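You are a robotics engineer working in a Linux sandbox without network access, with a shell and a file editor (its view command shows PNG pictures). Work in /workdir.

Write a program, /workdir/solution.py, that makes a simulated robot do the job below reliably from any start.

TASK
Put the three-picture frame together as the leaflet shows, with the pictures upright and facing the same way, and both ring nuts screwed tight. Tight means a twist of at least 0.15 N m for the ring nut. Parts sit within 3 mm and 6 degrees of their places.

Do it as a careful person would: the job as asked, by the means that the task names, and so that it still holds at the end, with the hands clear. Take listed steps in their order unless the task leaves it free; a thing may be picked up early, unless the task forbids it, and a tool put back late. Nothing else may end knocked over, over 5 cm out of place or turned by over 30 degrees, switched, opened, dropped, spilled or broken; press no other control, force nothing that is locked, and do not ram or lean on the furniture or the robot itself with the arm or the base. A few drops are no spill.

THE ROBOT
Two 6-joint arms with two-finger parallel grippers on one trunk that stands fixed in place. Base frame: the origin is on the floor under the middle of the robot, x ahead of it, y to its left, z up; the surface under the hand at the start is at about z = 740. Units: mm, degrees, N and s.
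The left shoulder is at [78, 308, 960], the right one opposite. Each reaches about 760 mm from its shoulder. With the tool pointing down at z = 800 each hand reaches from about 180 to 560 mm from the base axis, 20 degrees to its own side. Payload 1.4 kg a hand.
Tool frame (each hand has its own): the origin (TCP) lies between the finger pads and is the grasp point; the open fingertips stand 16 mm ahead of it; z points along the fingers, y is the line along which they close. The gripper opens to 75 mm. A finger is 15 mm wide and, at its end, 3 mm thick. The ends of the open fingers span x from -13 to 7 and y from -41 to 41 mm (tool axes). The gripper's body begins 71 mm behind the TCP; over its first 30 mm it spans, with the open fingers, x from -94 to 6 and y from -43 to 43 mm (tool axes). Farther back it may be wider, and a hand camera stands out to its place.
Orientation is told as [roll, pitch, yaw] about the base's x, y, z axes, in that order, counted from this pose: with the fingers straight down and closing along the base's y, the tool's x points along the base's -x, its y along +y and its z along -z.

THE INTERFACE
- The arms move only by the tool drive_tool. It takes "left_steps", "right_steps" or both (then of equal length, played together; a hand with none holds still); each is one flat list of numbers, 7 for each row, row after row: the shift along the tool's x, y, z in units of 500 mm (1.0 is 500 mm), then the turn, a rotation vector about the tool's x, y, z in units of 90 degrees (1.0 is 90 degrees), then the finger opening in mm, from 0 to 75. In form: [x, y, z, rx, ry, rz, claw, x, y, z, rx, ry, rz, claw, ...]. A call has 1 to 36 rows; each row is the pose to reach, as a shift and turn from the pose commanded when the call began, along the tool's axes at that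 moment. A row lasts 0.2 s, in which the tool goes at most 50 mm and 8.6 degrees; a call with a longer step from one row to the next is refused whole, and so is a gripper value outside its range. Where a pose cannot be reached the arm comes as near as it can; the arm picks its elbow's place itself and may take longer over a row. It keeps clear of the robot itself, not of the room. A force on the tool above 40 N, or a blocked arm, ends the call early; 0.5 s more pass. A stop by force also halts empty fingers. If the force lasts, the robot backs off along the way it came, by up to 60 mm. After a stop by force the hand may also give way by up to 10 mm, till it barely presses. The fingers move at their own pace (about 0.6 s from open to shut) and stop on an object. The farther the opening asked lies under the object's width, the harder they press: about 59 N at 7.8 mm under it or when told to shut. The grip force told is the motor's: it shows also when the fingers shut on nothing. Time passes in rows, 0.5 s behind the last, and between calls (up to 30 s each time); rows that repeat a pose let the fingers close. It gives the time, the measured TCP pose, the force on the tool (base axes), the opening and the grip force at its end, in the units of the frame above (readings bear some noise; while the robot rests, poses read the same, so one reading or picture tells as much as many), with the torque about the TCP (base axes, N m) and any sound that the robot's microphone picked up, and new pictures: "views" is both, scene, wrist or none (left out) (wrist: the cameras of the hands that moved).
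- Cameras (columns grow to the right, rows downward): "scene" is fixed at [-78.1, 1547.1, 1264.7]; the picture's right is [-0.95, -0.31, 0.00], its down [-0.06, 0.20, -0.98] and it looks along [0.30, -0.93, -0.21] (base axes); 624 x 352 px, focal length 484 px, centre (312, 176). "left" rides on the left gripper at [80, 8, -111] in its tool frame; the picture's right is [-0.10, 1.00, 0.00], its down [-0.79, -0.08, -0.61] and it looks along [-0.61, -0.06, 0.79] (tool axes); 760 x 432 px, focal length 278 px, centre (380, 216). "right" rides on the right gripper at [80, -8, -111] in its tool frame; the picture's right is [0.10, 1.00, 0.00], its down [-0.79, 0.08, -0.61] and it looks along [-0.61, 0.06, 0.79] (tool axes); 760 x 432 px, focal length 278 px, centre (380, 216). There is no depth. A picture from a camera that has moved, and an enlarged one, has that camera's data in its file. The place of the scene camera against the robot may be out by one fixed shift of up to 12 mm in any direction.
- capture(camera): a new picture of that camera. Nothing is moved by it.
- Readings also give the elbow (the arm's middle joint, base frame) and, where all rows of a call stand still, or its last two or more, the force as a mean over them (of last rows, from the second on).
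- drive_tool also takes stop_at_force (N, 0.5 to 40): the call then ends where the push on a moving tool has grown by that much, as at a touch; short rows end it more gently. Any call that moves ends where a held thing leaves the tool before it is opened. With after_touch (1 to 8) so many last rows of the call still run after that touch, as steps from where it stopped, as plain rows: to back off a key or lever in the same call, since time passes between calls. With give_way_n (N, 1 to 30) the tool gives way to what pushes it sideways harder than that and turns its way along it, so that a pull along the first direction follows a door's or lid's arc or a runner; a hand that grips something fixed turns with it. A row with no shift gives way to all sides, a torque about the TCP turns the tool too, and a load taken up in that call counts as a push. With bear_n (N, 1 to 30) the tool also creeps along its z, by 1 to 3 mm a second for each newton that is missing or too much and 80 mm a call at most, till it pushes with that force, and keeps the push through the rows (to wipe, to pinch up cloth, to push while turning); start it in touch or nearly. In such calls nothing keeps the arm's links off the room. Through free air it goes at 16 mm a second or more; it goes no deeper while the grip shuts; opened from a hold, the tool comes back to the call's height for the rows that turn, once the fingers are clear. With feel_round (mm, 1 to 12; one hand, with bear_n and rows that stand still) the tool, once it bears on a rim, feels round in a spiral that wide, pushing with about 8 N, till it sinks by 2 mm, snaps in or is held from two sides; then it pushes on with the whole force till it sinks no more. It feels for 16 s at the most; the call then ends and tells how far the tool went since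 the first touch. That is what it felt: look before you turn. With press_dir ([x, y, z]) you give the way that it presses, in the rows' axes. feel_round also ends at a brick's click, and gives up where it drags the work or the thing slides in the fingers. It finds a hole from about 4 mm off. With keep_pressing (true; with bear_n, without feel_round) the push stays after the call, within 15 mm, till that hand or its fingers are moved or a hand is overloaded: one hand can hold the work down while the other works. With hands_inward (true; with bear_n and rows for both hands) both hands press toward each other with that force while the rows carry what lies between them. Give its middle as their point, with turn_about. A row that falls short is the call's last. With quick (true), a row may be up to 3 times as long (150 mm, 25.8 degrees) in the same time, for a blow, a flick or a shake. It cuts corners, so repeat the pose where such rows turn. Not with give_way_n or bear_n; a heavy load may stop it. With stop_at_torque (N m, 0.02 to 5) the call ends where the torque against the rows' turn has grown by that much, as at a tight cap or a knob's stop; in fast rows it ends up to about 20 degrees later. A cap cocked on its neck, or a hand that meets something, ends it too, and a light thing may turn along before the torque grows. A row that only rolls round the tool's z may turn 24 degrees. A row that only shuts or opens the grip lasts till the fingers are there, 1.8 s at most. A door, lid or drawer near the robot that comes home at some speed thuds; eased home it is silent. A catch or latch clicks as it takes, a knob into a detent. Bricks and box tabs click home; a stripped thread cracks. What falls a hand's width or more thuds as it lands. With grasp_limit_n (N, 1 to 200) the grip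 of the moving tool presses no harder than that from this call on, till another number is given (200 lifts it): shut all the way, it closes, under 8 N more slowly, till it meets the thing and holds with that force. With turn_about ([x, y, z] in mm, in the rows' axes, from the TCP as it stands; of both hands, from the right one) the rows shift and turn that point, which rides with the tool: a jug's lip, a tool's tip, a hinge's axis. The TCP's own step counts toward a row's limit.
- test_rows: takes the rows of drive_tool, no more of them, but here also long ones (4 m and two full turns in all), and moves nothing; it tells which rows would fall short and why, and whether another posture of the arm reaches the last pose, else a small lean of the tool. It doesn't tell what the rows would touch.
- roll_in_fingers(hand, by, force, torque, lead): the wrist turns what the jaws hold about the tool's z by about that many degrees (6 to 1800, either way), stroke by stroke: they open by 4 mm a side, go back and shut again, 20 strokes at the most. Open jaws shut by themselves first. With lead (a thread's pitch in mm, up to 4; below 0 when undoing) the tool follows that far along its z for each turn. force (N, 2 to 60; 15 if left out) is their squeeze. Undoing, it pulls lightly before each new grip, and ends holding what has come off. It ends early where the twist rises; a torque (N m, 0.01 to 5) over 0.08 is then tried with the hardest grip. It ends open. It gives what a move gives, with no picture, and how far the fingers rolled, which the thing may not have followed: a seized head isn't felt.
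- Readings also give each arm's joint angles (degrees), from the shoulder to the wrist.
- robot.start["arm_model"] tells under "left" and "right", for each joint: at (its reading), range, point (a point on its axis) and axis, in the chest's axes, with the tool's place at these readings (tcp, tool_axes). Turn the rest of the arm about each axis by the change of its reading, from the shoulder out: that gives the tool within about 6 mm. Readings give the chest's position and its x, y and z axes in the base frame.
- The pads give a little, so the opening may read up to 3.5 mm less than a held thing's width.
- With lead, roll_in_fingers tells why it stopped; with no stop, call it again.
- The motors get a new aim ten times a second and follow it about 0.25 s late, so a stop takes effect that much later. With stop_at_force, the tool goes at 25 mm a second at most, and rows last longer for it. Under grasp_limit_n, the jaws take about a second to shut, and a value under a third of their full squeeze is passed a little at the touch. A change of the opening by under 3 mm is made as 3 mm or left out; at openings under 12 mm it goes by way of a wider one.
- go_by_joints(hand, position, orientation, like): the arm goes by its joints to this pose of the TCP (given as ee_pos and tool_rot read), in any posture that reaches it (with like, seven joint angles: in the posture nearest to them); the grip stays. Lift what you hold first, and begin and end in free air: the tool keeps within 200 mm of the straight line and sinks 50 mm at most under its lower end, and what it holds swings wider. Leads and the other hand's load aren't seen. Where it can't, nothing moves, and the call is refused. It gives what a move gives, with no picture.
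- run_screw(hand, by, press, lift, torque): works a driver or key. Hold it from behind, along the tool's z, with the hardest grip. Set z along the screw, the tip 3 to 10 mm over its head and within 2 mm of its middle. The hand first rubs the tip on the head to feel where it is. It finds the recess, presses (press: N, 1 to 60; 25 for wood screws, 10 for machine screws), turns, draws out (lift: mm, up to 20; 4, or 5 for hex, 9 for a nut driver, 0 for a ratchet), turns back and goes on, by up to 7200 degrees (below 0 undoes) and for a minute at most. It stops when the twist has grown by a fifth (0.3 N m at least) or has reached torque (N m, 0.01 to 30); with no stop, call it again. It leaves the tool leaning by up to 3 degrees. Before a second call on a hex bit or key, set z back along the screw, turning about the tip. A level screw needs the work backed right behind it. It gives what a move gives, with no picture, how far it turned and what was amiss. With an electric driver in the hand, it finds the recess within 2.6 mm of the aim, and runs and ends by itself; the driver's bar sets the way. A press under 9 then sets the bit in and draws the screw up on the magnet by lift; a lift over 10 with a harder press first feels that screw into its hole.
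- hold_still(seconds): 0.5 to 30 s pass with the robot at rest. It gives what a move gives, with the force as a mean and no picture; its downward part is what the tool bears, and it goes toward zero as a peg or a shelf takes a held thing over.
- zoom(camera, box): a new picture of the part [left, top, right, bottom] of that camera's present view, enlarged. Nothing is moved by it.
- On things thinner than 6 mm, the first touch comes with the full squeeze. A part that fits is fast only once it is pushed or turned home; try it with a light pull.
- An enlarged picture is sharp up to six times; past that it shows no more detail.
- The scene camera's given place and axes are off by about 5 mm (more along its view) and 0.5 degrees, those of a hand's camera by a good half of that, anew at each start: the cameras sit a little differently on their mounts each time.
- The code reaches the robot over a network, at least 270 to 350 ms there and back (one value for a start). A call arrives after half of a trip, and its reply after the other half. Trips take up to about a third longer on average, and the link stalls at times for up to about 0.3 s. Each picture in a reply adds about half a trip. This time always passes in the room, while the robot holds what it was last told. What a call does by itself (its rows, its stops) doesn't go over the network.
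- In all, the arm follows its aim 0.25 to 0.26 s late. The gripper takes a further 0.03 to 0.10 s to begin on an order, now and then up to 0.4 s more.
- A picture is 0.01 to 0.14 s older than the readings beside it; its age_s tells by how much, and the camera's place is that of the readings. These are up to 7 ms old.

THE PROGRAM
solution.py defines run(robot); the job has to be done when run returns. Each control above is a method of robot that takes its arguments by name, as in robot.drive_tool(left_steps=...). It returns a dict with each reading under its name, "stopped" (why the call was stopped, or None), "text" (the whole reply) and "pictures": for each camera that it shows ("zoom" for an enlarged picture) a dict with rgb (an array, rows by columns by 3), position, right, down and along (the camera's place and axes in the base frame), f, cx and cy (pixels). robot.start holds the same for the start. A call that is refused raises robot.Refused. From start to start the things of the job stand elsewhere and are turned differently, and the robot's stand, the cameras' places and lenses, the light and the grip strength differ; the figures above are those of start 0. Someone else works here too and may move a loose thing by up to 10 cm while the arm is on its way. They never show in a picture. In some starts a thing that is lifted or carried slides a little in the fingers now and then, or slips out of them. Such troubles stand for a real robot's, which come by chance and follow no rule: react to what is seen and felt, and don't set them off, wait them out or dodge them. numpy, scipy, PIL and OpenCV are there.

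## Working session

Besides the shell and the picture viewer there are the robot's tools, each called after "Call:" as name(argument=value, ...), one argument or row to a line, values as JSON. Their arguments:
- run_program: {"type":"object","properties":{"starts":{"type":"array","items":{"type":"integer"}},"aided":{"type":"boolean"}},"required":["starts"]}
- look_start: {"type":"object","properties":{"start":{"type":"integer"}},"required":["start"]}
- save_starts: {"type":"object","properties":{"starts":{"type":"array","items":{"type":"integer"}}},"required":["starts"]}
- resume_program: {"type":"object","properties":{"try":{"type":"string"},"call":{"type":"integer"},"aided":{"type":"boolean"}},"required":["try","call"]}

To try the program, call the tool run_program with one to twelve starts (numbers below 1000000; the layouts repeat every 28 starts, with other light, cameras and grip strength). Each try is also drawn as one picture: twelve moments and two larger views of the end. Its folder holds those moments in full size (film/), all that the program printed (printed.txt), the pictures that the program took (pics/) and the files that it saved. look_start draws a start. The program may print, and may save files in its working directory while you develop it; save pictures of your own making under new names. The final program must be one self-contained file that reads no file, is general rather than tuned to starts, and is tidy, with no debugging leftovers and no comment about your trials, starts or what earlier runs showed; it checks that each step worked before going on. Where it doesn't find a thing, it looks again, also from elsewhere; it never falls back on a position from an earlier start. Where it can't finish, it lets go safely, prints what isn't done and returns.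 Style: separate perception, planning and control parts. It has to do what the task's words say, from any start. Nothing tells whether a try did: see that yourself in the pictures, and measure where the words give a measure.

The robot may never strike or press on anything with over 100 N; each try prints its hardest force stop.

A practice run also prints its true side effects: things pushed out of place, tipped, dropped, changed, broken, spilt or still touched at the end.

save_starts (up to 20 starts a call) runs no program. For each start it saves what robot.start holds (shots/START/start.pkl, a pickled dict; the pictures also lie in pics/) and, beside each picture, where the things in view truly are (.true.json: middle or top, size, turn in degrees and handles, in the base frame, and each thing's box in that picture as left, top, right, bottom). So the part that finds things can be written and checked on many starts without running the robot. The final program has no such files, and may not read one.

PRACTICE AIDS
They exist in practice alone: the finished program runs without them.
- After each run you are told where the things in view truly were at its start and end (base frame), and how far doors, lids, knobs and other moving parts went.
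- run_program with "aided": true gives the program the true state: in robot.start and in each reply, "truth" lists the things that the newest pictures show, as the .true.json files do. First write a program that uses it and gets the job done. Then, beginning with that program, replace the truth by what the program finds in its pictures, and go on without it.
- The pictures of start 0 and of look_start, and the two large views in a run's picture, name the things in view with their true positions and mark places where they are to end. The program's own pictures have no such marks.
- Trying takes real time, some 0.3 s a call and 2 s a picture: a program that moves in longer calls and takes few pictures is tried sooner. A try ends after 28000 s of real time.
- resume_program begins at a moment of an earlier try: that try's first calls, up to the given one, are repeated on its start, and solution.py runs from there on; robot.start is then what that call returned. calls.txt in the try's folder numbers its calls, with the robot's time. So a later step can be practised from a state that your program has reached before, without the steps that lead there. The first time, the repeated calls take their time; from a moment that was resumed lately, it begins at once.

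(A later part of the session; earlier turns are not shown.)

```bash
cd /workdir && cat src/p70_ctrl.py; cat src/p30_parts.py
```

```text
# ======================================================================================================================
# Control: the link to the robot, and arms that make up for their own friction
# ======================================================================================================================

class Link:
    """Makes the calls, and hands every reading on to the map."""

    def __init__(self, robot, world):
        self.robot, self.world = robot, world
        self.read(robot.start)

    def call(self, control, **arguments):
        try:
            reply = getattr(self.robot, control)(**arguments)
        except self.robot.Refused as refusal:
            raise Trouble(f"{control} was refused: {refusal}") from refusal
        self.read(reply)
        return reply

    def read(self, reply):
        for side, hand in self.world.hands.items():
            if side + "_ee_pos" not in reply:
                continue
            q = np.delete(np.array(reply[side + "_joint angles"], float), 2)
            tool = pose(reply[side + "_ee_pos"], Rotation.from_euler("xyz", reply[side + "_tool_rot"], degrees=True).as_matrix())
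            J = joint_jacobian(side, q)
            q += np.linalg.solve(J.T @ J + 0.5 * np.eye(6), J.T @ offset(tool_at(side, q), tool @ FINGERS_DOWN))
            if hand.reading is not None:
                hand.play = np.clip(hand.play - (q - hand.reading) / 0.15, -1, 1)
                self.world.moved(hand, np.abs(q - hand.reading).max())
            hand.reading, hand.opening = q, float(reply[side + "_grip_width"])


class Arm:
    """Moves one hand. A joint stops short of its command by a lag that depends on the way it last went;
    the commands lead by that lag, which is learned as the arm moves."""
    FRICTION = np.array([0.38, 0.8, 0.68, 0.42, 0.42, 0.4])
    CREEP_GAIN = np.array([0.3, 0.3, 0.3, 1, 1, 0.7])

    def __init__(self, link, hand):
        self.link, self.hand, self.side = link, hand, hand.side
        self.commanded, self.jaws = None, WIDEST
        self.centre, self.band = np.zeros(6), self.FRICTION.copy()
        self.synchronise()

    def synchronise(self):
        """Gives the arm an absolute command, so that the rows that follow start from a known pose."""
        q = np.clip(self.hand.reading + self.centre, *JOINT_RANGES)
        self.commanded, tool = tool_at(self.side, self.hand.reading), tool_at(self.side, q)
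        angles = Rotation.from_matrix((tool @ inv(FINGERS_DOWN))[:3, :3]).as_euler("xyz", degrees=True)
        with suppress(Trouble):
            self.link.call("go_by_joints", hand=self.side, position=tool[:3, 3].tolist(), orientation=angles.tolist(), like=np.insert(q, 2, 0).tolist())
            self.commanded = tool

    def send(self, poses, jaws=None, **options):
        """Commands these poses, a row each. Any stop is trouble, unless it only tells that something shifted in the
        jaws as they moved."""
        standing, self.jaws = jaws is not None, self.jaws if jaws is None else float(jaws)
        poses = stepped(stack([self.commanded, poses]), 45, 8)
        while len(poses):
            rows = np.c_[offset(self.commanded, poses) / (500, 500, 500, 90, 90, 90), np.full(len(poses), self.jaws)][:36]
            rows = rows[np.maximum.accumulate(np.linalg.norm(rows[:, 3:6], axis=1)) < 1.9]
            reply = self.link.call("drive_tool", **{self.side + "_steps": rows.ravel().tolist()}, **options)
            self.commanded, poses = poses[len(rows) - 1], poses[len(rows):]
            astray = np.linalg.norm(self.commanded[:3, 3] - tool_at(self.side, self.hand.reading)[:3, 3]) > 35
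            if reply["stopped"] or astray:
                self.synchronise()
                if not standing:
                    raise Trouble(f"the {self.side} arm was stopped: {reply['stopped'] or 'it fell short'}")
                return self.link.call("drive_tool", **{self.side + "_steps": [0, 0, 0, 0, 0, 0, self.jaws] * 3})
        return reply

    def follow(self, path, learn=0.4, **options):
        """Takes the joints along a path. Where nothing is in the way, the share `learn` of the miss corrects the lag,
        and so does the creeping of joints that were to stay still."""
        hand, path = self.hand, np.asarray(path, float)
        if not np.isfinite(path).all():
            raise Trouble(f"the {self.side} arm cannot reach")
        anchor = start = hand.joints
        way, run, aims = np.zeros(6), np.zeros(6), []
        for q in path:
            going = np.abs(q - anchor) > np.where(way == np.sign(q - anchor), 0.0, 0.03)
            turned = going & (np.sign(q - anchor) != way)
            run = np.where(turned, 0, run) + going * np.abs(q - anchor)
            way, anchor = np.where(going, np.sign(q - anchor), way), np.where(going, q, anchor)
            aims.append(anchor + way * self.band * np.interp(run, (0, 0.1, 0.8, 2), (0.2, 0.62, 0.8, 1)))
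        reply = self.send(tool_at(self.side, np.array(aims) + self.centre), **options)
        hand.play = np.where(run > 1.0, -way, hand.play)
        short = learn * np.clip(anchor - hand.joints, -1, 1) * (run > 0.5)
        crept = np.clip(hand.joints - start, -1, 1) * (run == 0) * (learn > 0)
        self.centre = np.clip(self.centre + 0.8 * short - self.CREEP_GAIN * (crept + 0.3 * self.band * np.clip(crept / 0.2, -1, 1) ** 3), -1, 1)
        self.band = np.clip(self.band + 0.2 * short * way, 0.6 * self.FRICTION, 1.5 * self.FRICTION)
        return reply

    def glide(self, *goals, pace=6.0, about=(0, 0, 0), **options):
        """Goes through the tool poses on straight lines for the tool's point `about`, by `pace` mm a row.
        A wrist joint that would only stick and slip is held still, and the big joints make up for it."""
        hand, point = self.hand, pose(about)
        poses = stepped(stack([hand.pose, *goals]) @ point, pace, min(0.6 * pace, 5.0)) @ inv(point)
        path = np.clip(hand.joints_for(poses, loosely=True), *JOINT_RANGES)
        if np.abs(offset(poses, hand.tool_at(path))).max() > 8:
            raise Trouble(f"the {self.side} arm cannot reach")
        still = (np.abs(path - hand.joints).max(0) < 0.55) & (np.arange(6) > 2)
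        J = (adjoint(inv(point)) @ joint_jacobian(self.side, hand.joints))[:3]
        withheld = (path - hand.joints) * still
        path = path - withheld + np.pad(withheld @ np.linalg.solve(J[:, :3], J).T, ((0, 0), (0, 3)))
        return self.follow(path, **options)

    def trim(self, step):
        """Turns some joints by small angles. Each swings out first, so that it always comes in from the same side."""
        out = -np.array([1.2, 1.8, 1.8, 2, 2, 2.5]) * (step != 0)
        self.follow(self.hand.joints + step + np.outer((0.7, 1, 1, 0.75, 0.5, 0.3, 0.15, 0.05, 0), out), learn=0.45)

    def dip(self, degrees):
        """Lowers the tool by the shoulder alone: the other joints stay stuck, so the way is known exactly."""
        self.follow(self.hand.joints + np.outer((0.6, 1), degrees * np.eye(6)[1]), learn=0)

    def set_jaws(self, opening, rows=3, **options):
        return self.send(stack([self.commanded] * rows), opening, **options)


class Eye:
    """Takes pictures with one hand's camera and corrects the map by them."""

    def __init__(self, link, hand):
        self.link, self.world, self.hand = link, link.world, hand
        first = Shot(link.robot.start["pictures"][hand.side])
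        self.focal, self.size = first.f, first.size

    def shoot(self, points=None, margin=12.0):
        """The whole picture, or the closest enlargement that shows these points with a margin in mm."""
        if points is not None:
            seen = apply(inv(self.hand.camera), np.reshape(points, (-1, 3)))
            pixels = self.focal * seen[:, :2] / np.maximum(seen[:, 2:], 1) + self.size / 2
            rim = self.focal * margin / max(seen[:, 2].min(), 50)
            half = self.size / 2 * max(1 / 6, ((np.ptp(pixels, axis=0) + 2 * rim) / self.size).max())
            if half[0] < 0.42 * self.size[0]:
                middle = np.clip((pixels.min(0) + pixels.max(0)) / 2, half, self.size - half)
                reply = self.link.call("zoom", camera=self.hand.side, box=np.r_[middle - half, middle + half].tolist())
                return Shot(reply["pictures"]["zoom"])
        return Shot(self.link.call("capture", camera=self.hand.side)["pictures"][self.hand.side])

    def trial(self, shot, body, shape=None):
        """Fits a thing where it is expected. The fit agrees if enough of the outline lies there, and the thing
        counts as found if enough of it shows as well."""
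        seen, _, doubt = self.world.expect(body, self.hand)
        shape = shape or body.kind.shape
        fit = fit_shape(shape, seen, shot, self.world.blockers(self.hand, body), doubt + shape.error)
        step = offset(seen, fit.seen)
        fit.agrees = fit.support > max(0.55, 0.95 - 0.05 * fit.pieces) and step @ np.linalg.solve(doubt + shape.error, step) < 60
        fit.found = fit.agrees and fit.pieces >= 8
        return fit

    def fit(self, shot, body, shape=None):
        """Fits a thing, and corrects the map if the fit agrees."""
        fit = self.trial(shot, body, shape)
        if fit.agrees:
            self.world.saw(body, self.hand, fit, (shape or body.kind.shape).error)
        return fit


# ======================================================================================================================
# The things of the job. Seen from the robot, x runs through the finished frame, y along it and z up.
# ======================================================================================================================

TABLE = 740.0
FLOOR_GIVE = 4.5
RAIL_TOP = 777.0
SOCKET_DEPTH = 10.0
POST_HEIGHT = 86.0
SOCKETS = (-121.6, -40.55, 40.55, 121.6)
ROD = 141.1
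ROD_TOP = 96.0
HEAD_SEAT, HEAD_TOP = 70.8, 86.8
THREAD_START = 91.2
THREAD_PITCH = 0.8
RING, RING_WIDTH, BARREL_WIDTH = np.array([0, 0, 25.2]), 24.0, 16.0


def ring_of(points, z):
    return np.c_[points, np.full(len(points), z)]


def rectangle(x, y):
    return np.array([(x, -y), (x, y), (-x, y), (-x, -y)], float)


def circle(radius, count=24):
    angles = np.arange(count) * 2 * np.pi / count
    return radius * np.c_[np.cos(angles), np.sin(angles)]


def finger_shape(opening):
    """The tips of both fingers, in the tool frame."""
    shape = Shape()
    for s in (-1, 1):
        y = s * opening / 2
        shape.mark((6.3, y, 15.1), (-5.2, y, 15.1), -EZ, -s * EY, DARK)
        shape.mark((-5.2, y, 15.1), (-24.9, y, -8.9), EX, -s * EY, DARK)
        shape.mark((6.3, y + s * 3.12, 13.1), (6.3, y + s * 8.06, -14.9), EX, s * EY, DARK)
        shape.mark((6.3, y, 15.1), (6.3, y + s * 3, 15.1), EX, EZ, DARK)
    return shape


def foot_shape():
    """The foot rail in its holder, from the middle of its top face."""
    shape = Shape()
    shape.solid((-17, -150, -20), (17, 150, 0))
    for s in (-1, 1):
        shape.ridge((s * 17, -150, 0), (s * 17, 150, 0), EZ, s * EX, DARK)
        shape.ridge((-17, s * 149.8, 0), (17, s * 149.8, 0), EZ, s * EY, DARK, ANY)
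        shape.mark((s * 17, -140, -2), (s * 17, 140, -2), s * EX, EZ, GOLD)
        shape.mark((s * 17.6, -148, -10), (s * 17.6, 148, -10), s * EX, -EZ, DARK)
        shape.cylinder((0, s * ROD, 3), (0, s * ROD, 81), 2.17, BRASS)
        shape.cylinder((0, s * ROD, 84), (0, s * ROD, 93), 2.4, BRASS)
        shape.solid((-1.8, s * ROD - 1.8, 0), (1.8, s * ROD + 1.8, ROD_TOP))
    for y in SOCKETS:
        shape.patch(ring_of(rectangle(10.35, 9.3) + (0, y), 0), EZ, DARK)
    return shape


def post_shape():
    """A post from the middle of its lower end; the grooves face along y."""
    shape, x, y, slot, floor = Shape(), 10, 8.95, 3.35, 4.85
    half = np.array([(x, y), (slot, y), (slot, floor), (-slot, floor), (-slot, y), (-x, y)])
    shape.loft([ring_of(np.r_[half, -half], z) for z in (0, POST_HEIGHT)], TEAL, ANY)
    shape.solid((slot, -y, 0), (x, y, POST_HEIGHT))
    shape.solid((-x, -y, 0), (-slot, y, POST_HEIGHT))
    shape.solid((-x, -floor, 0), (x, floor, POST_HEIGHT))
    return shape


def card_shape():
    """A picture from the middle of its lower edge; it faces along -x."""
    shape = Shape()
    shape.loft([ring_of(rectangle(2.5, 35), z) for z in (0, 70)], ANY, ANY)
    shape.solid((-2.5, -35, 0), (2.5, 35, 70))
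    return shape


def head_shape():
    """The head rail from the middle of its underside."""
    shape = Shape()
    shape.loft([ring_of(rectangle(17, 150), z) for z in (0, 16)], DARK, ANY)
    shape.solid((-17, -150, 0), (17, 150, 16))
    for s in (-1, 1):
        shape.patch(ring_of(circle(3.4, 10) + (0, s * ROD), 16), EZ, DARK)
        shape.mark((s * 17, -140, 12.2), (s * 17, 140, 12.2), s * EX, EZ, GOLD)
    return shape


def nut_shape():
    """A ring nut from the middle of its seating face; one looks through its ring along x."""
    shape = Shape()
    shape.loft([ring_of(circle(radius), z) for radius, z in ((7.2, 0), (7.95, 0.75), (7.95, 13.2), (7.2, 13.95))], BRASS)
    for x, y in ((5.4, 5.4), (7.1, 2.8), (2.8, 7.1)):
        shape.solid((-x, -y, 0), (x, y, 13.95))
    ring = np.c_[np.zeros(12), circle(10, 12)] + RING
    for a, b in zip(ring, np.roll(ring, -1, 0)):
        if (a + b)[2] / 2 > 16.5:
            shape.cylinder(a, b, 2.03, BRASS)
    return shape


def tray_shape():
    """A tray from the middle of its underside."""
    shape = Shape(1.5, 0.5)
    shape.loft([ring_of(rectangle(161, 101), 0), ring_of(rectangle(165, 105), 11)], PALE)
    return shape


def leaflet_shape():
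    """The leaflet, which stands like a tent, from the middle of the table under it."""
    shape = Shape(2.0, 0.7)
    corners = np.array([(-96, 210, 0), (-96, -210, 0), (37, -210, 265), (37, 210, 265)], float)
    face = unit(np.array([-265.0, 0, 133]))
    for a, b in ((0, 1), (1, 2), (3, 0)):
        shape.mark(corners[a], corners[b], face, np.cross(corners[b] - corners[a], face), PALE)
    return shape


class Kind:
    """What things of one sort share: outline, boxes that hide (screen) and boxes to keep clear of (bounds)."""

    def __init__(self, name, shape, bounds):
        self.name, self.shape, self.bounds = name, shape, np.array(bounds, float)
        self.screen = shape.boxes if shape and len(shape.boxes) else self.bounds
        low, high = self.bounds[:, 0].min(0), self.bounds[:, 1].max(0)
        self.middle, self.half, self.size = (low + high) / 2, (high - low) / 2, (high - low).max()

    @cached_property
    def balls(self):
        """Points along the edges of the bounds, and balls (x, y, z, radius) that fill them."""
        balls = []
        for low, high in self.bounds:
            radius = (high - low).min() / 2
            steps = [np.linspace(a + radius, b - radius, int(np.ceil((b - a - 2 * radius) / 9)) + 1) for a, b in zip(low, high)]
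            balls.append(ring_of(list(itertools.product(*steps)), radius))
            balls += [ring_of(np.linspace(a, b, int(np.abs(a - b).sum() / 14) + 2), 0)
                      for a, b in itertools.combinations(corners_of((low, high)), 2) if np.count_nonzero(a - b) == 1]
        return np.unique(np.concatenate(balls), axis=0)


FOOT = Kind("foot rail", foot_shape(), [((-17, -150, -20), (17, 150, 0))] + [((-2.2, y - 2.2, 0), (2.2, y + 2.2, ROD_TOP)) for y in (-ROD, ROD)])
HOLDER = Kind("holder", None, [((-40, -167, -37), (40, 167, -11))])
POST = Kind("post", post_shape(), [((-10, -9, 0), (10, 9, POST_HEIGHT))])
CARD = Kind("picture", card_shape(), [((-2.5, -35, 0), (2.5, 35, 70))])
HEAD = Kind("head rail", head_shape(), [((-17, -150, 0), (17, 150, 16))])
NUT = Kind("ring nut", nut_shape(), [((-8, -8, 0), (8, 8, 14)), ((-2, -12, 14), (2, 12, 37))])
COLLAR = Kind("collar", None, [((-17, -16, -3), (17, 16, 13))])
STAND = Kind("picture stand", None, [((-10.5, -43, -3), (10.5, 43, 15))])
TRAY = Kind("tray", tray_shape(), [((-165, -105, 0), (165, 105, 5 - FLOOR_GIVE))]
            + [((x - 3, -105, 0), (x + 3, 105, 12 - FLOOR_GIVE)) for x in (-162, 162)]
            + [((-165, y - 3, 0), (165, y + 3, 12 - FLOOR_GIVE)) for y in (-102, 102)])
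PEG = Kind("peg", None, [((-3.3, -3.3, 0), (3.3, 3.3, 10))])
LEAFLET = Kind("leaflet", leaflet_shape(), [((-96 + 16 * k, -210, 0), (96, 210, 33 * (k + 1))) for k in range(8)])

SUPPORTS = {FOOT: HOLDER, POST: COLLAR, CARD: STAND}
LEFT_FIXTURES = [(kind, shift(x, y, 5)) for kind, x in ((COLLAR, -100), (COLLAR, -30), (PEG, 70)) for y in (-40, 50)]
RIGHT_FIXTURES = [(STAND, shift(x, -36, 5)) for x in (-100, 0, 100)]
LYING = shift(z=11.15) @ turn(1, 105)
```

```bash
cd /workdir && awk '/PECK c592/{f=1} f{print; n++} n>60{exit}' runs/039_start35/notes.txt | cut -c1-170
```

```text
  PECK c592 [0.72 0.55 -1.72]
  v553 r foot rail z1.9 sup 0.93 10  [-0.33 0.20 -0.18 0.08 0.05 0.01] sd [1.50 1.10 1.00 0.20 0.40 0.30] 0.1s
  v554 r head rail z1.9 sup 0.64 28  [-2.28 -0.17 -0.49 0.01 0.03 0.15] sd [1.40 0.20 1.00 0.20 0.40 0.30] 0.2s
  v555 r ring nut z1.9 sup 0.87 39  [0.30 0.11 -0.02 0.32 -2.26 -1.27] sd [0.70 0.20 0.40 0.40 1.00 2.50] 0.0s
  v556 l foot rail z4.2 sup 0.98 17  [0.15 -1.30 0.44 -0.04 0.11 -0.06] sd [0.60 0.90 0.60 0.20 0.30 0.20] 0.2s
  v557 l head rail z4.2 sup 0.70 24  [0.72 2.03 -0.21 0.08 0.46 -0.43] sd [0.50 0.80 0.60 0.20 0.30 0.20] 0.1s
  v558 l ring nut z4.2 sup 0.81 18  [-0.05 -0.67 -0.22 0.02 1.37 -0.08] sd [0.90 0.90 0.40 0.50 0.90 2.50] 0.1s
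  nut at [0.23 0.75 -1.23 -1.21 -0.96 0.48]
  v559 r foot rail z1.8 sup 0.92 10  [-0.45 0.06 -0.19 0.09 0.07 0.01] sd [1.60 1.20 1.00 0.30 0.40 0.40] 0.1s
  v560 r head rail z1.8 sup 0.65 28  [-2.28 -0.20 -0.02 0.03 0.06 0.19] sd [1.40 0.20 1.00 0.30 0.40 0.40] 0.1s
  v561 r ring nut z1.8 sup 0.84 39  [0.30 0.07 0.01 0.25 -1.71 -1.37] sd [0.70 0.20 0.40 0.40 1.00 2.50] 0.0s
  v562 l foot rail z4.2 sup 0.98 17  [0.05 -1.24 0.41 -0.04 0.11 -0.03] sd [0.50 0.90 0.60 0.20 0.30 0.20] 0.0s
  v563 l head rail z4.2 sup 0.67 26  [1.06 1.76 -0.32 0.02 0.65 -0.55] sd [0.50 0.80 0.60 0.20 0.30 0.20] 0.2s
  v564 l ring nut z4.2 sup 0.80 18  [-0.04 -0.76 -0.24 0.12 1.74 -0.31] sd [0.90 0.80 0.40 0.50 1.00 2.50] 0.1s
  nut at [0.43 0.63 -1.32 -1.16 -1.27 0.40]
  v565 r foot rail z1.8 sup 0.92 10  [-0.52 0.11 -0.19 0.08 0.10 0.02] sd [1.70 1.20 1.00 0.30 0.50 0.40] 0.1s
  v566 r head rail z1.8 sup 0.65 28  [-2.20 -0.21 0.04 0.03 0.08 0.22] sd [1.50 0.20 1.00 0.30 0.50 0.40] 0.2s
  v567 r ring nut z1.8 sup 0.85 38  [-0.13 0.06 -0.11 0.25 -1.16 -1.27] sd [0.80 0.20 0.40 0.40 1.00 2.50] 0.0s
  v568 l foot rail z4.2 sup 0.98 17  [0.04 -0.90 0.31 -0.02 0.10 -0.02] sd [0.50 0.90 0.60 0.20 0.30 0.20] 0.0s
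  v569 l head rail z4.2 sup 0.72 24  [0.81 1.80 -0.20 0.11 0.45 -0.47] sd [0.50 0.80 0.60 0.20 0.30 0.20] 0.2s
  v570 l ring nut z4.2 sup 0.87 18  [-0.02 -0.31 -0.17 -0.18 1.55 -0.33] sd [0.90 0.80 0.40 0.50 1.00 2.50] 0.1s
  nut at [0.49 0.54 -1.47 -1.14 -1.48 0.36]
  v571 r foot rail z1.9 sup 0.93 10  [-0.62 0.07 -0.21 0.09 0.13 0.02] sd [1.70 1.20 1.00 0.30 0.50 0.40] 0.1s
  v572 r head rail z1.9 sup 0.63 28  [-2.05 -0.21 0.14 0.03 0.10 0.22] sd [1.50 0.20 1.00 0.30 0.50 0.50] 0.1s
  v573 r ring nut z1.9 sup 0.85 39  [0.00 0.07 -0.01 0.22 -1.08 -1.33] sd [0.80 0.20 0.40 0.40 1.10 2.50] 0.0s
  v574 l foot rail z4.2 sup 0.98 17  [0.04 -0.83 0.33 -0.02 0.08 -0.02] sd [0.50 0.80 0.60 0.20 0.20 0.20] 0.0s
  v575 l head rail z4.2 sup 0.67 26  [0.78 1.71 -0.24 0.08 0.42 -0.45] sd [0.50 0.80 0.60 0.20 0.30 0.20] 0.2s
  v576 l ring nut z4.2 sup 0.87 18  [-0.02 -0.39 -0.28 -0.05 1.83 -0.03] sd [0.90 0.80 0.40 0.50 1.00 2.50] 0.1s
  nut at [0.54 0.47 -1.58 -1.13 -1.67 0.32]
  level [-1.00 1.76 0.47] [0.07 -0.29 -0.30 -1.00 0.41 -0.12]
  v577 r foot rail z1.9 sup 0.91 10  [-0.75 -1.08 -0.23 0.17 0.18 -0.08] sd [1.30 0.60 0.70 0.20 0.40 0.40] 0.0s
  v578 r head rail z1.9 sup 0.64 28  [1.22 0.03 0.83 -0.45 -0.24 -0.13] sd [1.10 0.20 0.70 0.20 0.40 0.40] 0.1s
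  v579 r ring nut z1.9 sup 0.79 42  [1.09 0.58 -0.03 1.25 -2.43 1.12] sd [0.80 0.20 0.40 0.40 1.10 2.50] 0.0s
  v580 l foot rail z4.2 sup 0.80 23 LOST [-0.27 0.06 0.02 0.09 -1.29 0.41] sd [0.40 0.80 0.60 0.20 0.20 0.20] 0.0s
  v581 l head rail z4.2 sup 0.24 30 LOST [0.79 0.11 -0.07 -0.05 0.07 -0.35] sd [0.40 0.80 0.60 0.20 0.30 0.20] 0.1s
  v582 l ring nut z4.2 sup 0.76 17  [2.16 -1.35 0.82 0.50 -1.92 -0.35] sd [0.70 0.80 0.40 0.50 1.10 2.50] 0.0s
  v583 r foot rail z1.5 sup 0.91 12  [-0.47 0.13 -0.34 0.23 0.19 0.02] sd [1.20 0.20 0.40 0.20 0.40 0.40] 0.0s
  v584 r head rail z1.5 sup 0.61 30  [-0.28 -0.03 -0.35 -0.55 -0.16 0.04] sd [1.00 0.20 0.30 0.20 0.40 0.40] 0.2s
  v585 r ring nut z1.5 sup 0.91 34  [1.35 0.67 -0.05 1.53 -1.16 0.91] sd [5.80 0.70 4.60 1.10 8.10 2.70] 0.2s
  v586 l foot rail z3.2 sup 0.67 21 LOST [0.37 0.38 0.18 0.03 -0.96 0.73] sd [0.40 0.80 0.60 0.20 0.20 0.20] 0.2s
  v587 l head rail z3.2 sup 0.28 24 LOST [0.56 0.02 -0.35 0.02 -0.06 -0.26] sd [0.40 0.80 0.60 0.20 0.30 0.20] 0.1s
  v588 l ring nut z3.2 sup 0.81 13  [-1.01 -0.65 0.22 0.40 0.69 -0.33] sd [1.80 0.90 0.40 0.80 1.80 2.60] 0.1s
  aim 0 [-3.87 -0.80] h -1.9 [0.03 0.10 0.91]
  aim 1 [-0.05 -2.71] h 5.9 [0.22 -0.33 0.51]
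  aim 2 [-0.38 -2.58] h 6.1 [0.06 -0.16 0.45]
  aim 3 [-0.69 -2.63] h 6.2 [-0.06 -0.15 0.45]
  v589 r foot rail z1.8 sup 0.62 8  [-0.41 2.43 -0.64 0.29 0.15 0.06] sd [1.20 0.40 0.50 0.20 0.40 0.30] 0.1s
  v590 r head rail z1.8 sup 0.29 39 LOST [0.11 0.38 -0.68 -0.12 0.20 0.04] sd [1.00 0.20 0.50 0.10 0.40 0.30] 0.2s
  v591 r ring nut z1.8 sup 0.78 42  [0.17 1.25 -0.42 2.94 -0.22 0.54] sd [0.80 0.30 0.40 0.80 1.60 2.60] 0.0s
  v592 l foot rail z4.2 sup 0.82 24  [-0.19 1.13 -0.23 0.05 -0.31 0.08] sd [0.40 0.80 0.60 0.20 0.20 0.20] 0.0s
  v593 l head rail z4.2 sup 0.38 31 LOST [0.46 0.45 -0.58 0.18 0.53 -0.12] sd [0.40 0.80 0.60 0.20 0.30 0.20] 0.2s
  v594 l ring nut z4.2 sup 0.90 18  [0.44 -0.63 -0.76 0.30 -0.18 1.97] sd [0.60 0.80 0.50 0.60 1.40 2.60] 0.0s
  aim 4 [-1.27 -2.46] h 4.9 [0.95 0.50 -0.26]
  aim 5 [-1.96 -2.72] h 5.5 [0.62 0.88 -0.37]
  aim 6 [-2.25 -1.91] h 5.4 [0.06 1.08 -0.36]
  aim 7 [-1.27 -1.58] h 5.7 [-0.36 1.43 -0.27]
  aim 8 [-0.27 0.92] h 8.6 [-0.06 1.36 0.10]
  v595 r foot rail z1.8 sup 0.13 8 LOST [-0.15 -1.11 0.19 -0.06 0.02 -0.02] sd [1.20 0.50 0.60 0.20 0.40 0.30] 0.1s
  v596 r head rail z1.8 sup 0.32 39 LOST [-0.18 0.47 0.21 -0.47 -0.42 -0.19] sd [1.00 0.50 0.60 0.20 0.40 0.30] 0.2s
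  v597 r ring nut z1.8 sup 0.79 42  [0.58 1.14 -0.16 2.77 -1.70 0.90] sd [0.80 0.20 0.40 0.60 1.40 2.60] 0.0s
  v598 l foot rail z4.2 sup 0.81 19  [0.37 1.50 -0.17 0.08 -0.33 -0.11] sd [0.40 0.80 0.60 0.20 0.20 0.20] 0.0s
```

```bash
cd /workdir && cat dev/crop.py | head -30; python3 dev/crop.py -p runs/039_start35 30 552 558 576 582 555 579
```

```text
# crops around a view's body: python3 dev/crop.py run half_mm ids...
exec(open('/workdir/src/off.py').read().split("if __name__")[0])
def crop(V,i,mm=30,size=460,plain=False,centre=None):
    v=V[i]; sh=shot_of(v); c=apply(v['seen'],(0,0,5) if centre is None else centre); p=sh.project(c); h=mm*sh.f/c[2]; K=size/(2*h)
    M=np.array([[K,0,size/2-K*p[0]],[0,K,size/2-K*p[1]]]); img=cv2.warpAffine(np.ascontiguousarray(sh.rgb),M,(size,size),flags=cv2.INTER_CUBIC)
    for u in V:
        if u['call']==v['call'] and not plain:
            for e in sh.project(apply(u['seen'],visible_pieces(shape_of(u),u['seen'],sh,u['blockers'],8)[0])):
                e=e@M[:,:2].T+M[:,2]; cv2.line(img,tuple(np.rint(e[0]*16).astype(int)),tuple(np.rint(e.mean(0)*16).astype(int)),(0,255,0) if u['found'] else (255,0,0),1,cv2.LINE_AA,4)
    img=np.ascontiguousarray(img[::-1,::-1]); cv2.putText(img,'v%d'%i,(4,18),0,.6,(255,0,255),2); return img
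if __name__=='__main__' and sys.argv[0].endswith('crop.py'):
    a=sys.argv[1:]; plain='-p' in a; a=[x for x in a if x!='-p']; V=load(a[0]); tile([crop(V,int(i),float(a[1]),plain=plain) for i in a[2:]],3)
```

View /workdir/view/a.png

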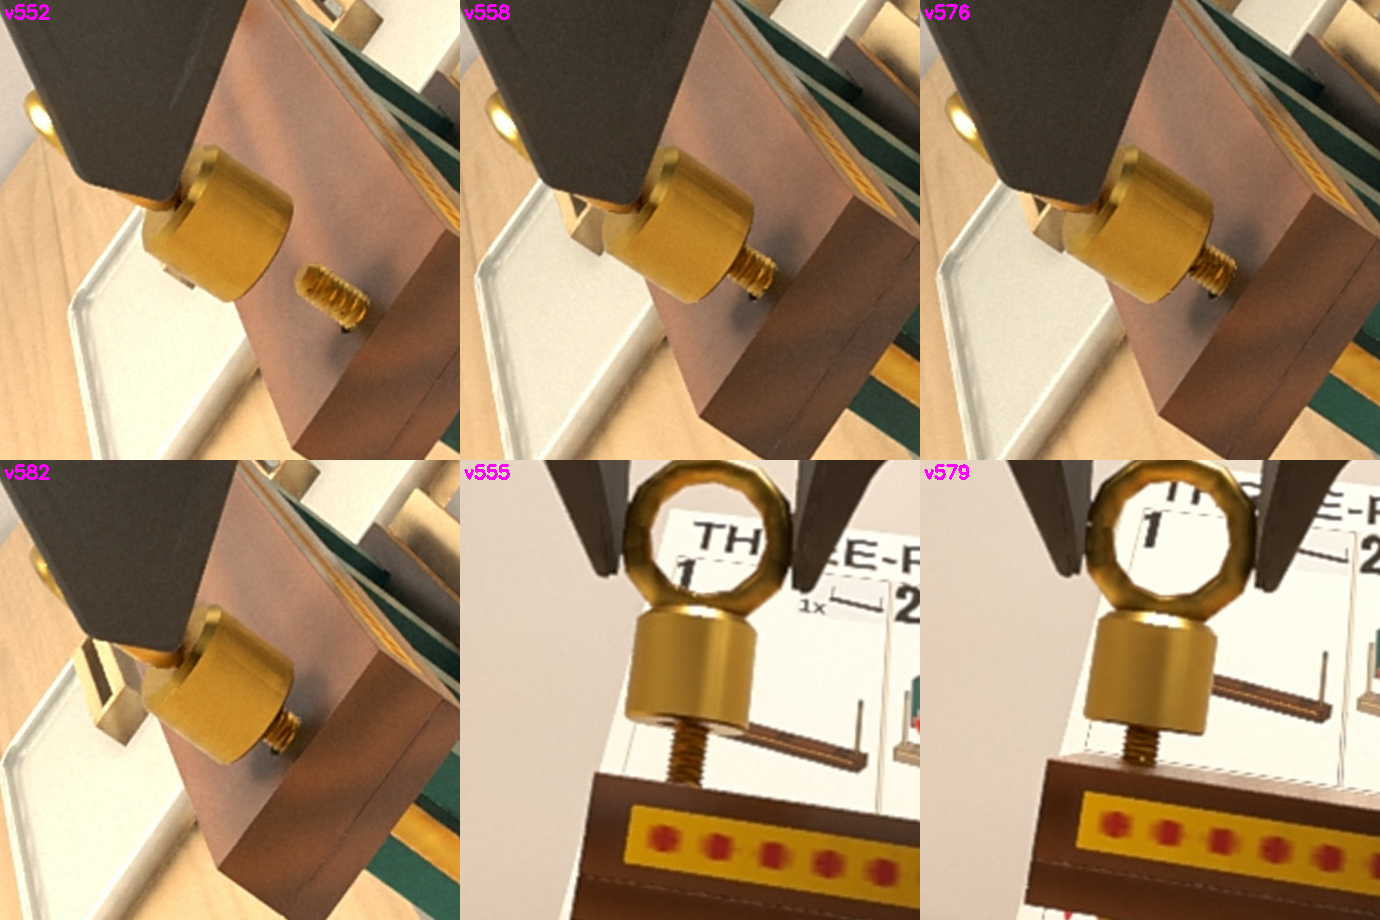

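```bash
cd /workdir && W=190 ./nt 039_start33 | awk '/DONE.*the head rail/{f=1} f' | head -70
```

```text
DONE c374 t619 the head rail
D v389 l ring nut score 0.71  sup [0.89 0.89 0.89] 51 at 553,253 tilt 2 dz 1 true 16
move ring nut 0.97 left lean 90 16.00 [361.91 36.40 751.24] False
  near [-1.63 -0.17 -1.91 -0.35 -0.02 0.00]
take ring nut left miss [0.25 0.18 -0.25 -0.40 -0.02 0.01] width 15.40
put down 5 [-1.42 0.36 -0.24]
move ring nut 0.29 left lean 73 24.00 [465.71 -175.34 868.10] True
  near [0.13 -1.66 1.05 -0.03 0.19 0.13]
take ring nut left miss [-0.31 0.25 0.43 0.10 -0.13 0.04] width 23.00
STOP 404 stopped in row 23 (left hand): the held thing left the tool; the commanded pose is now the measured one
TROUBLE c405 the left arm was stopped: stopped in row 23 (left hand): the held thing left the tool; the commanded pose is now the measured one
ORIENT left False 0.96/57 0.84/36 0.00/0 0.62/5 0.95/6 0.98/8
ORIENT left False 0.96/57 0.84/36 0.00/0 0.62/5 0.95/6 0.98/8
D v412 l leaflet score 0.75  sup [1.00] 16 at 790,-20 tilt 2 dz 2 
D v413 l tray score 0.86  sup [0.97] 30 at 440,-360 tilt 2 dz -0 true 14
D v414 l ring nut score 0.86  sup [0.89 0.89 0.89] 45 at 583,292 tilt 17 dz 1 true 7
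D v415 l ring nut score 0.40 LOST sup [0.26 0.25 0.25] 36 at 427,319 tilt 14 dz 2 true 165
D v416 l ring nut score 0.36 LOST sup [0.31 0.29 0.28] 45 at 412,244 tilt 13 dz 9 true 185
D v419 l tray score 0.96  sup [0.97] 38 at 440,280 tilt 0 dz -1 true 1
D v420 l ring nut score 0.30 LOST sup [0.54 0.51 0.45] 34 at 607,172 tilt 2 dz 0 true 122
ORIENT right False 0.97/57 0.86/37 0.98/5 0.98/4 0.94/6 0.92/6
ORIENT right False 0.97/57 0.86/37 0.98/5 0.98/4 0.94/6 0.92/6
D v443 r ring nut score 0.36 LOST sup [0.36 0.29 0.17] 40 at 619,-419 tilt 3 dz 0 true 320
D v482 r ring nut score 0.42  sup [0.63 0.43 0.31] 13 at 619,-386 tilt 33 dz 2 true 291
D v490 l ring nut score 0.68  sup [0.86 0.86 0.86] 52 at 583,292 tilt 19 dz 2 true 7
TROUBLE c470 the ring nut is not where it was
ORIENT left False 0.96/59 0.81/36 0.00/0 0.58/5 0.93/6 0.97/8
ORIENT left False 0.96/59 0.81/36 0.00/0 0.58/5 0.93/6 0.97/8
D v513 l leaflet score 0.75  sup [1.00] 17 at 790,-20 tilt 1 dz 2 
D v514 l tray score 0.81  sup [0.92] 31 at 440,-360 tilt 1 dz -1 true 14
D v515 l ring nut score 0.81  sup [0.89 0.89 0.89] 45 at 586,292 tilt 17 dz 1 true 4
D v516 l ring nut score 0.40 LOST sup [0.28 0.27 0.25] 33 at 427,319 tilt 4 dz -1 true 165
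D v517 l ring nut score 0.36 LOST sup [0.34 0.31 0.30] 40 at 400,241 tilt 20 dz -0 true 197
D v520 l tray score 0.96  sup [0.97] 38 at 440,280 tilt 0 dz -1 true 1
D v521 l ring nut score 0.34  sup [0.64 0.46 0.33] 10 at 607,172 tilt 28 dz 1 true 122
ORIENT right False 0.97/59 0.86/36 0.98/5 0.97/5 0.94/6 0.94/6
ORIENT right False 0.97/59 0.86/36 0.98/5 0.97/5 0.94/6 0.94/6
D v544 r ring nut score 0.37 LOST sup [0.33 0.17 0.17] 31 at 622,-419 tilt 3 dz 0 true 321
D v566 l ring nut score 0.26 LOST sup [0.31 0.31 0.27] 46 at 220,-110 tilt 5 dz -0 true 247
D v584 r ring nut score 0.47 LOST sup [0.31 0.27 0.22] 34 at 622,-389 tilt 21 dz -2 true 295
D v592 l ring nut score 0.73  sup [0.86 0.86 0.86] 52 at 583,292 tilt 18 dz 2 true 7
TROUBLE c536 the ring nut is not where it was
ORIENT left False 0.96/57 0.83/36 0.00/0 0.62/5 0.95/6 0.98/8
ORIENT left False 0.96/57 0.83/36 0.00/0 0.62/5 0.95/6 0.98/8
D v615 l leaflet score 0.75  sup [1.00] 16 at 790,-30 tilt 1 dz 2 
D v616 l tray score 0.84  sup [0.97] 31 at 440,-360 tilt 2 dz 0 true 14
D v617 l ring nut score 0.87  sup [0.88 0.88 0.88] 45 at 583,292 tilt 17 dz 1 true 7
D v618 l ring nut score 0.41 LOST sup [0.26 0.26 0.25] 46 at 427,319 tilt 17 dz 1 true 165
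D v619 l ring nut score 0.35 LOST sup [0.30 0.30 0.29] 45 at 412,244 tilt 8 dz 5 true 185
D v622 l tray score 0.96  sup [0.89] 53 at 450,270 tilt 1 dz -2 true 14
D v623 l ring nut score 0.33 LOST sup [0.19 0.19 0.16] 17 at 613,172 tilt 1 dz 0 true 123
ORIENT right False 0.97/58 0.86/36 0.98/5 0.96/5 0.94/6 0.94/6
ORIENT right False 0.97/58 0.86/36 0.98/5 0.96/5 0.94/6 0.94/6
D v646 r ring nut score 0.37 LOST sup [0.40 0.24 0.23] 17 at 622,-422 tilt 25 dz 0 true 324
D v668 l ring nut score 0.25 LOST sup [0.31 0.30 0.26] 46 at 220,-116 tilt 26 dz 2 true 246
D v686 r ring nut score 0.40  sup [0.72 0.46 0.24] 12 at 616,-386 tilt 36 dz 4 true 289
D v694 l ring nut score 0.67  sup [0.89 0.89 0.89] 52 at 583,289 tilt 19 dz 1 true 8
TROUBLE c602 the ring nut is not where it was
ORIENT left False 0.96/57 0.84/35 0.00/0 0.62/5 0.95/6 0.97/8
ORIENT left False 0.96/57 0.84/35 0.00/0 0.62/5 0.95/6 0.97/8
D v717 l leaflet score 0.75  sup [1.00] 16 at 790,-20 tilt 1 dz 2 
D v718 l tray score 0.83  sup [0.90] 31 at 440,-360 tilt 0 dz -7 true 14
D v719 l ring nut score 0.82  sup [0.89 0.89 0.89] 46 at 583,292 tilt 16 dz 1 true 7
D v720 l ring nut score 0.40 LOST sup [0.26 0.25 0.25] 33 at 427,319 tilt 2 dz -5 true 165
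D v721 l ring nut score 0.35 LOST sup [0.34 0.30 0.29] 44 at 403,244 tilt 15 dz 1 true 193
D v722 l ring nut score 0.27 LOST sup [0.38 0.30 0.28] 46 at 412,226 tilt 17 dz -0 true 190
D v725 l tray score 0.96  sup [0.97] 38 at 450,270 tilt 0 dz -0 true 14
D v726 l ring nut score 0.35  sup [0.79 0.59 0.57] 13 at 613,172 tilt 34 dz -3 true 123
ORIENT right False 0.97/56 0.86/36 0.98/5 0.98/5 0.96/5 0.93/6
ORIENT right False 0.97/56 0.86/36 0.98/5 0.98/5 0.96/5 0.93/6
```

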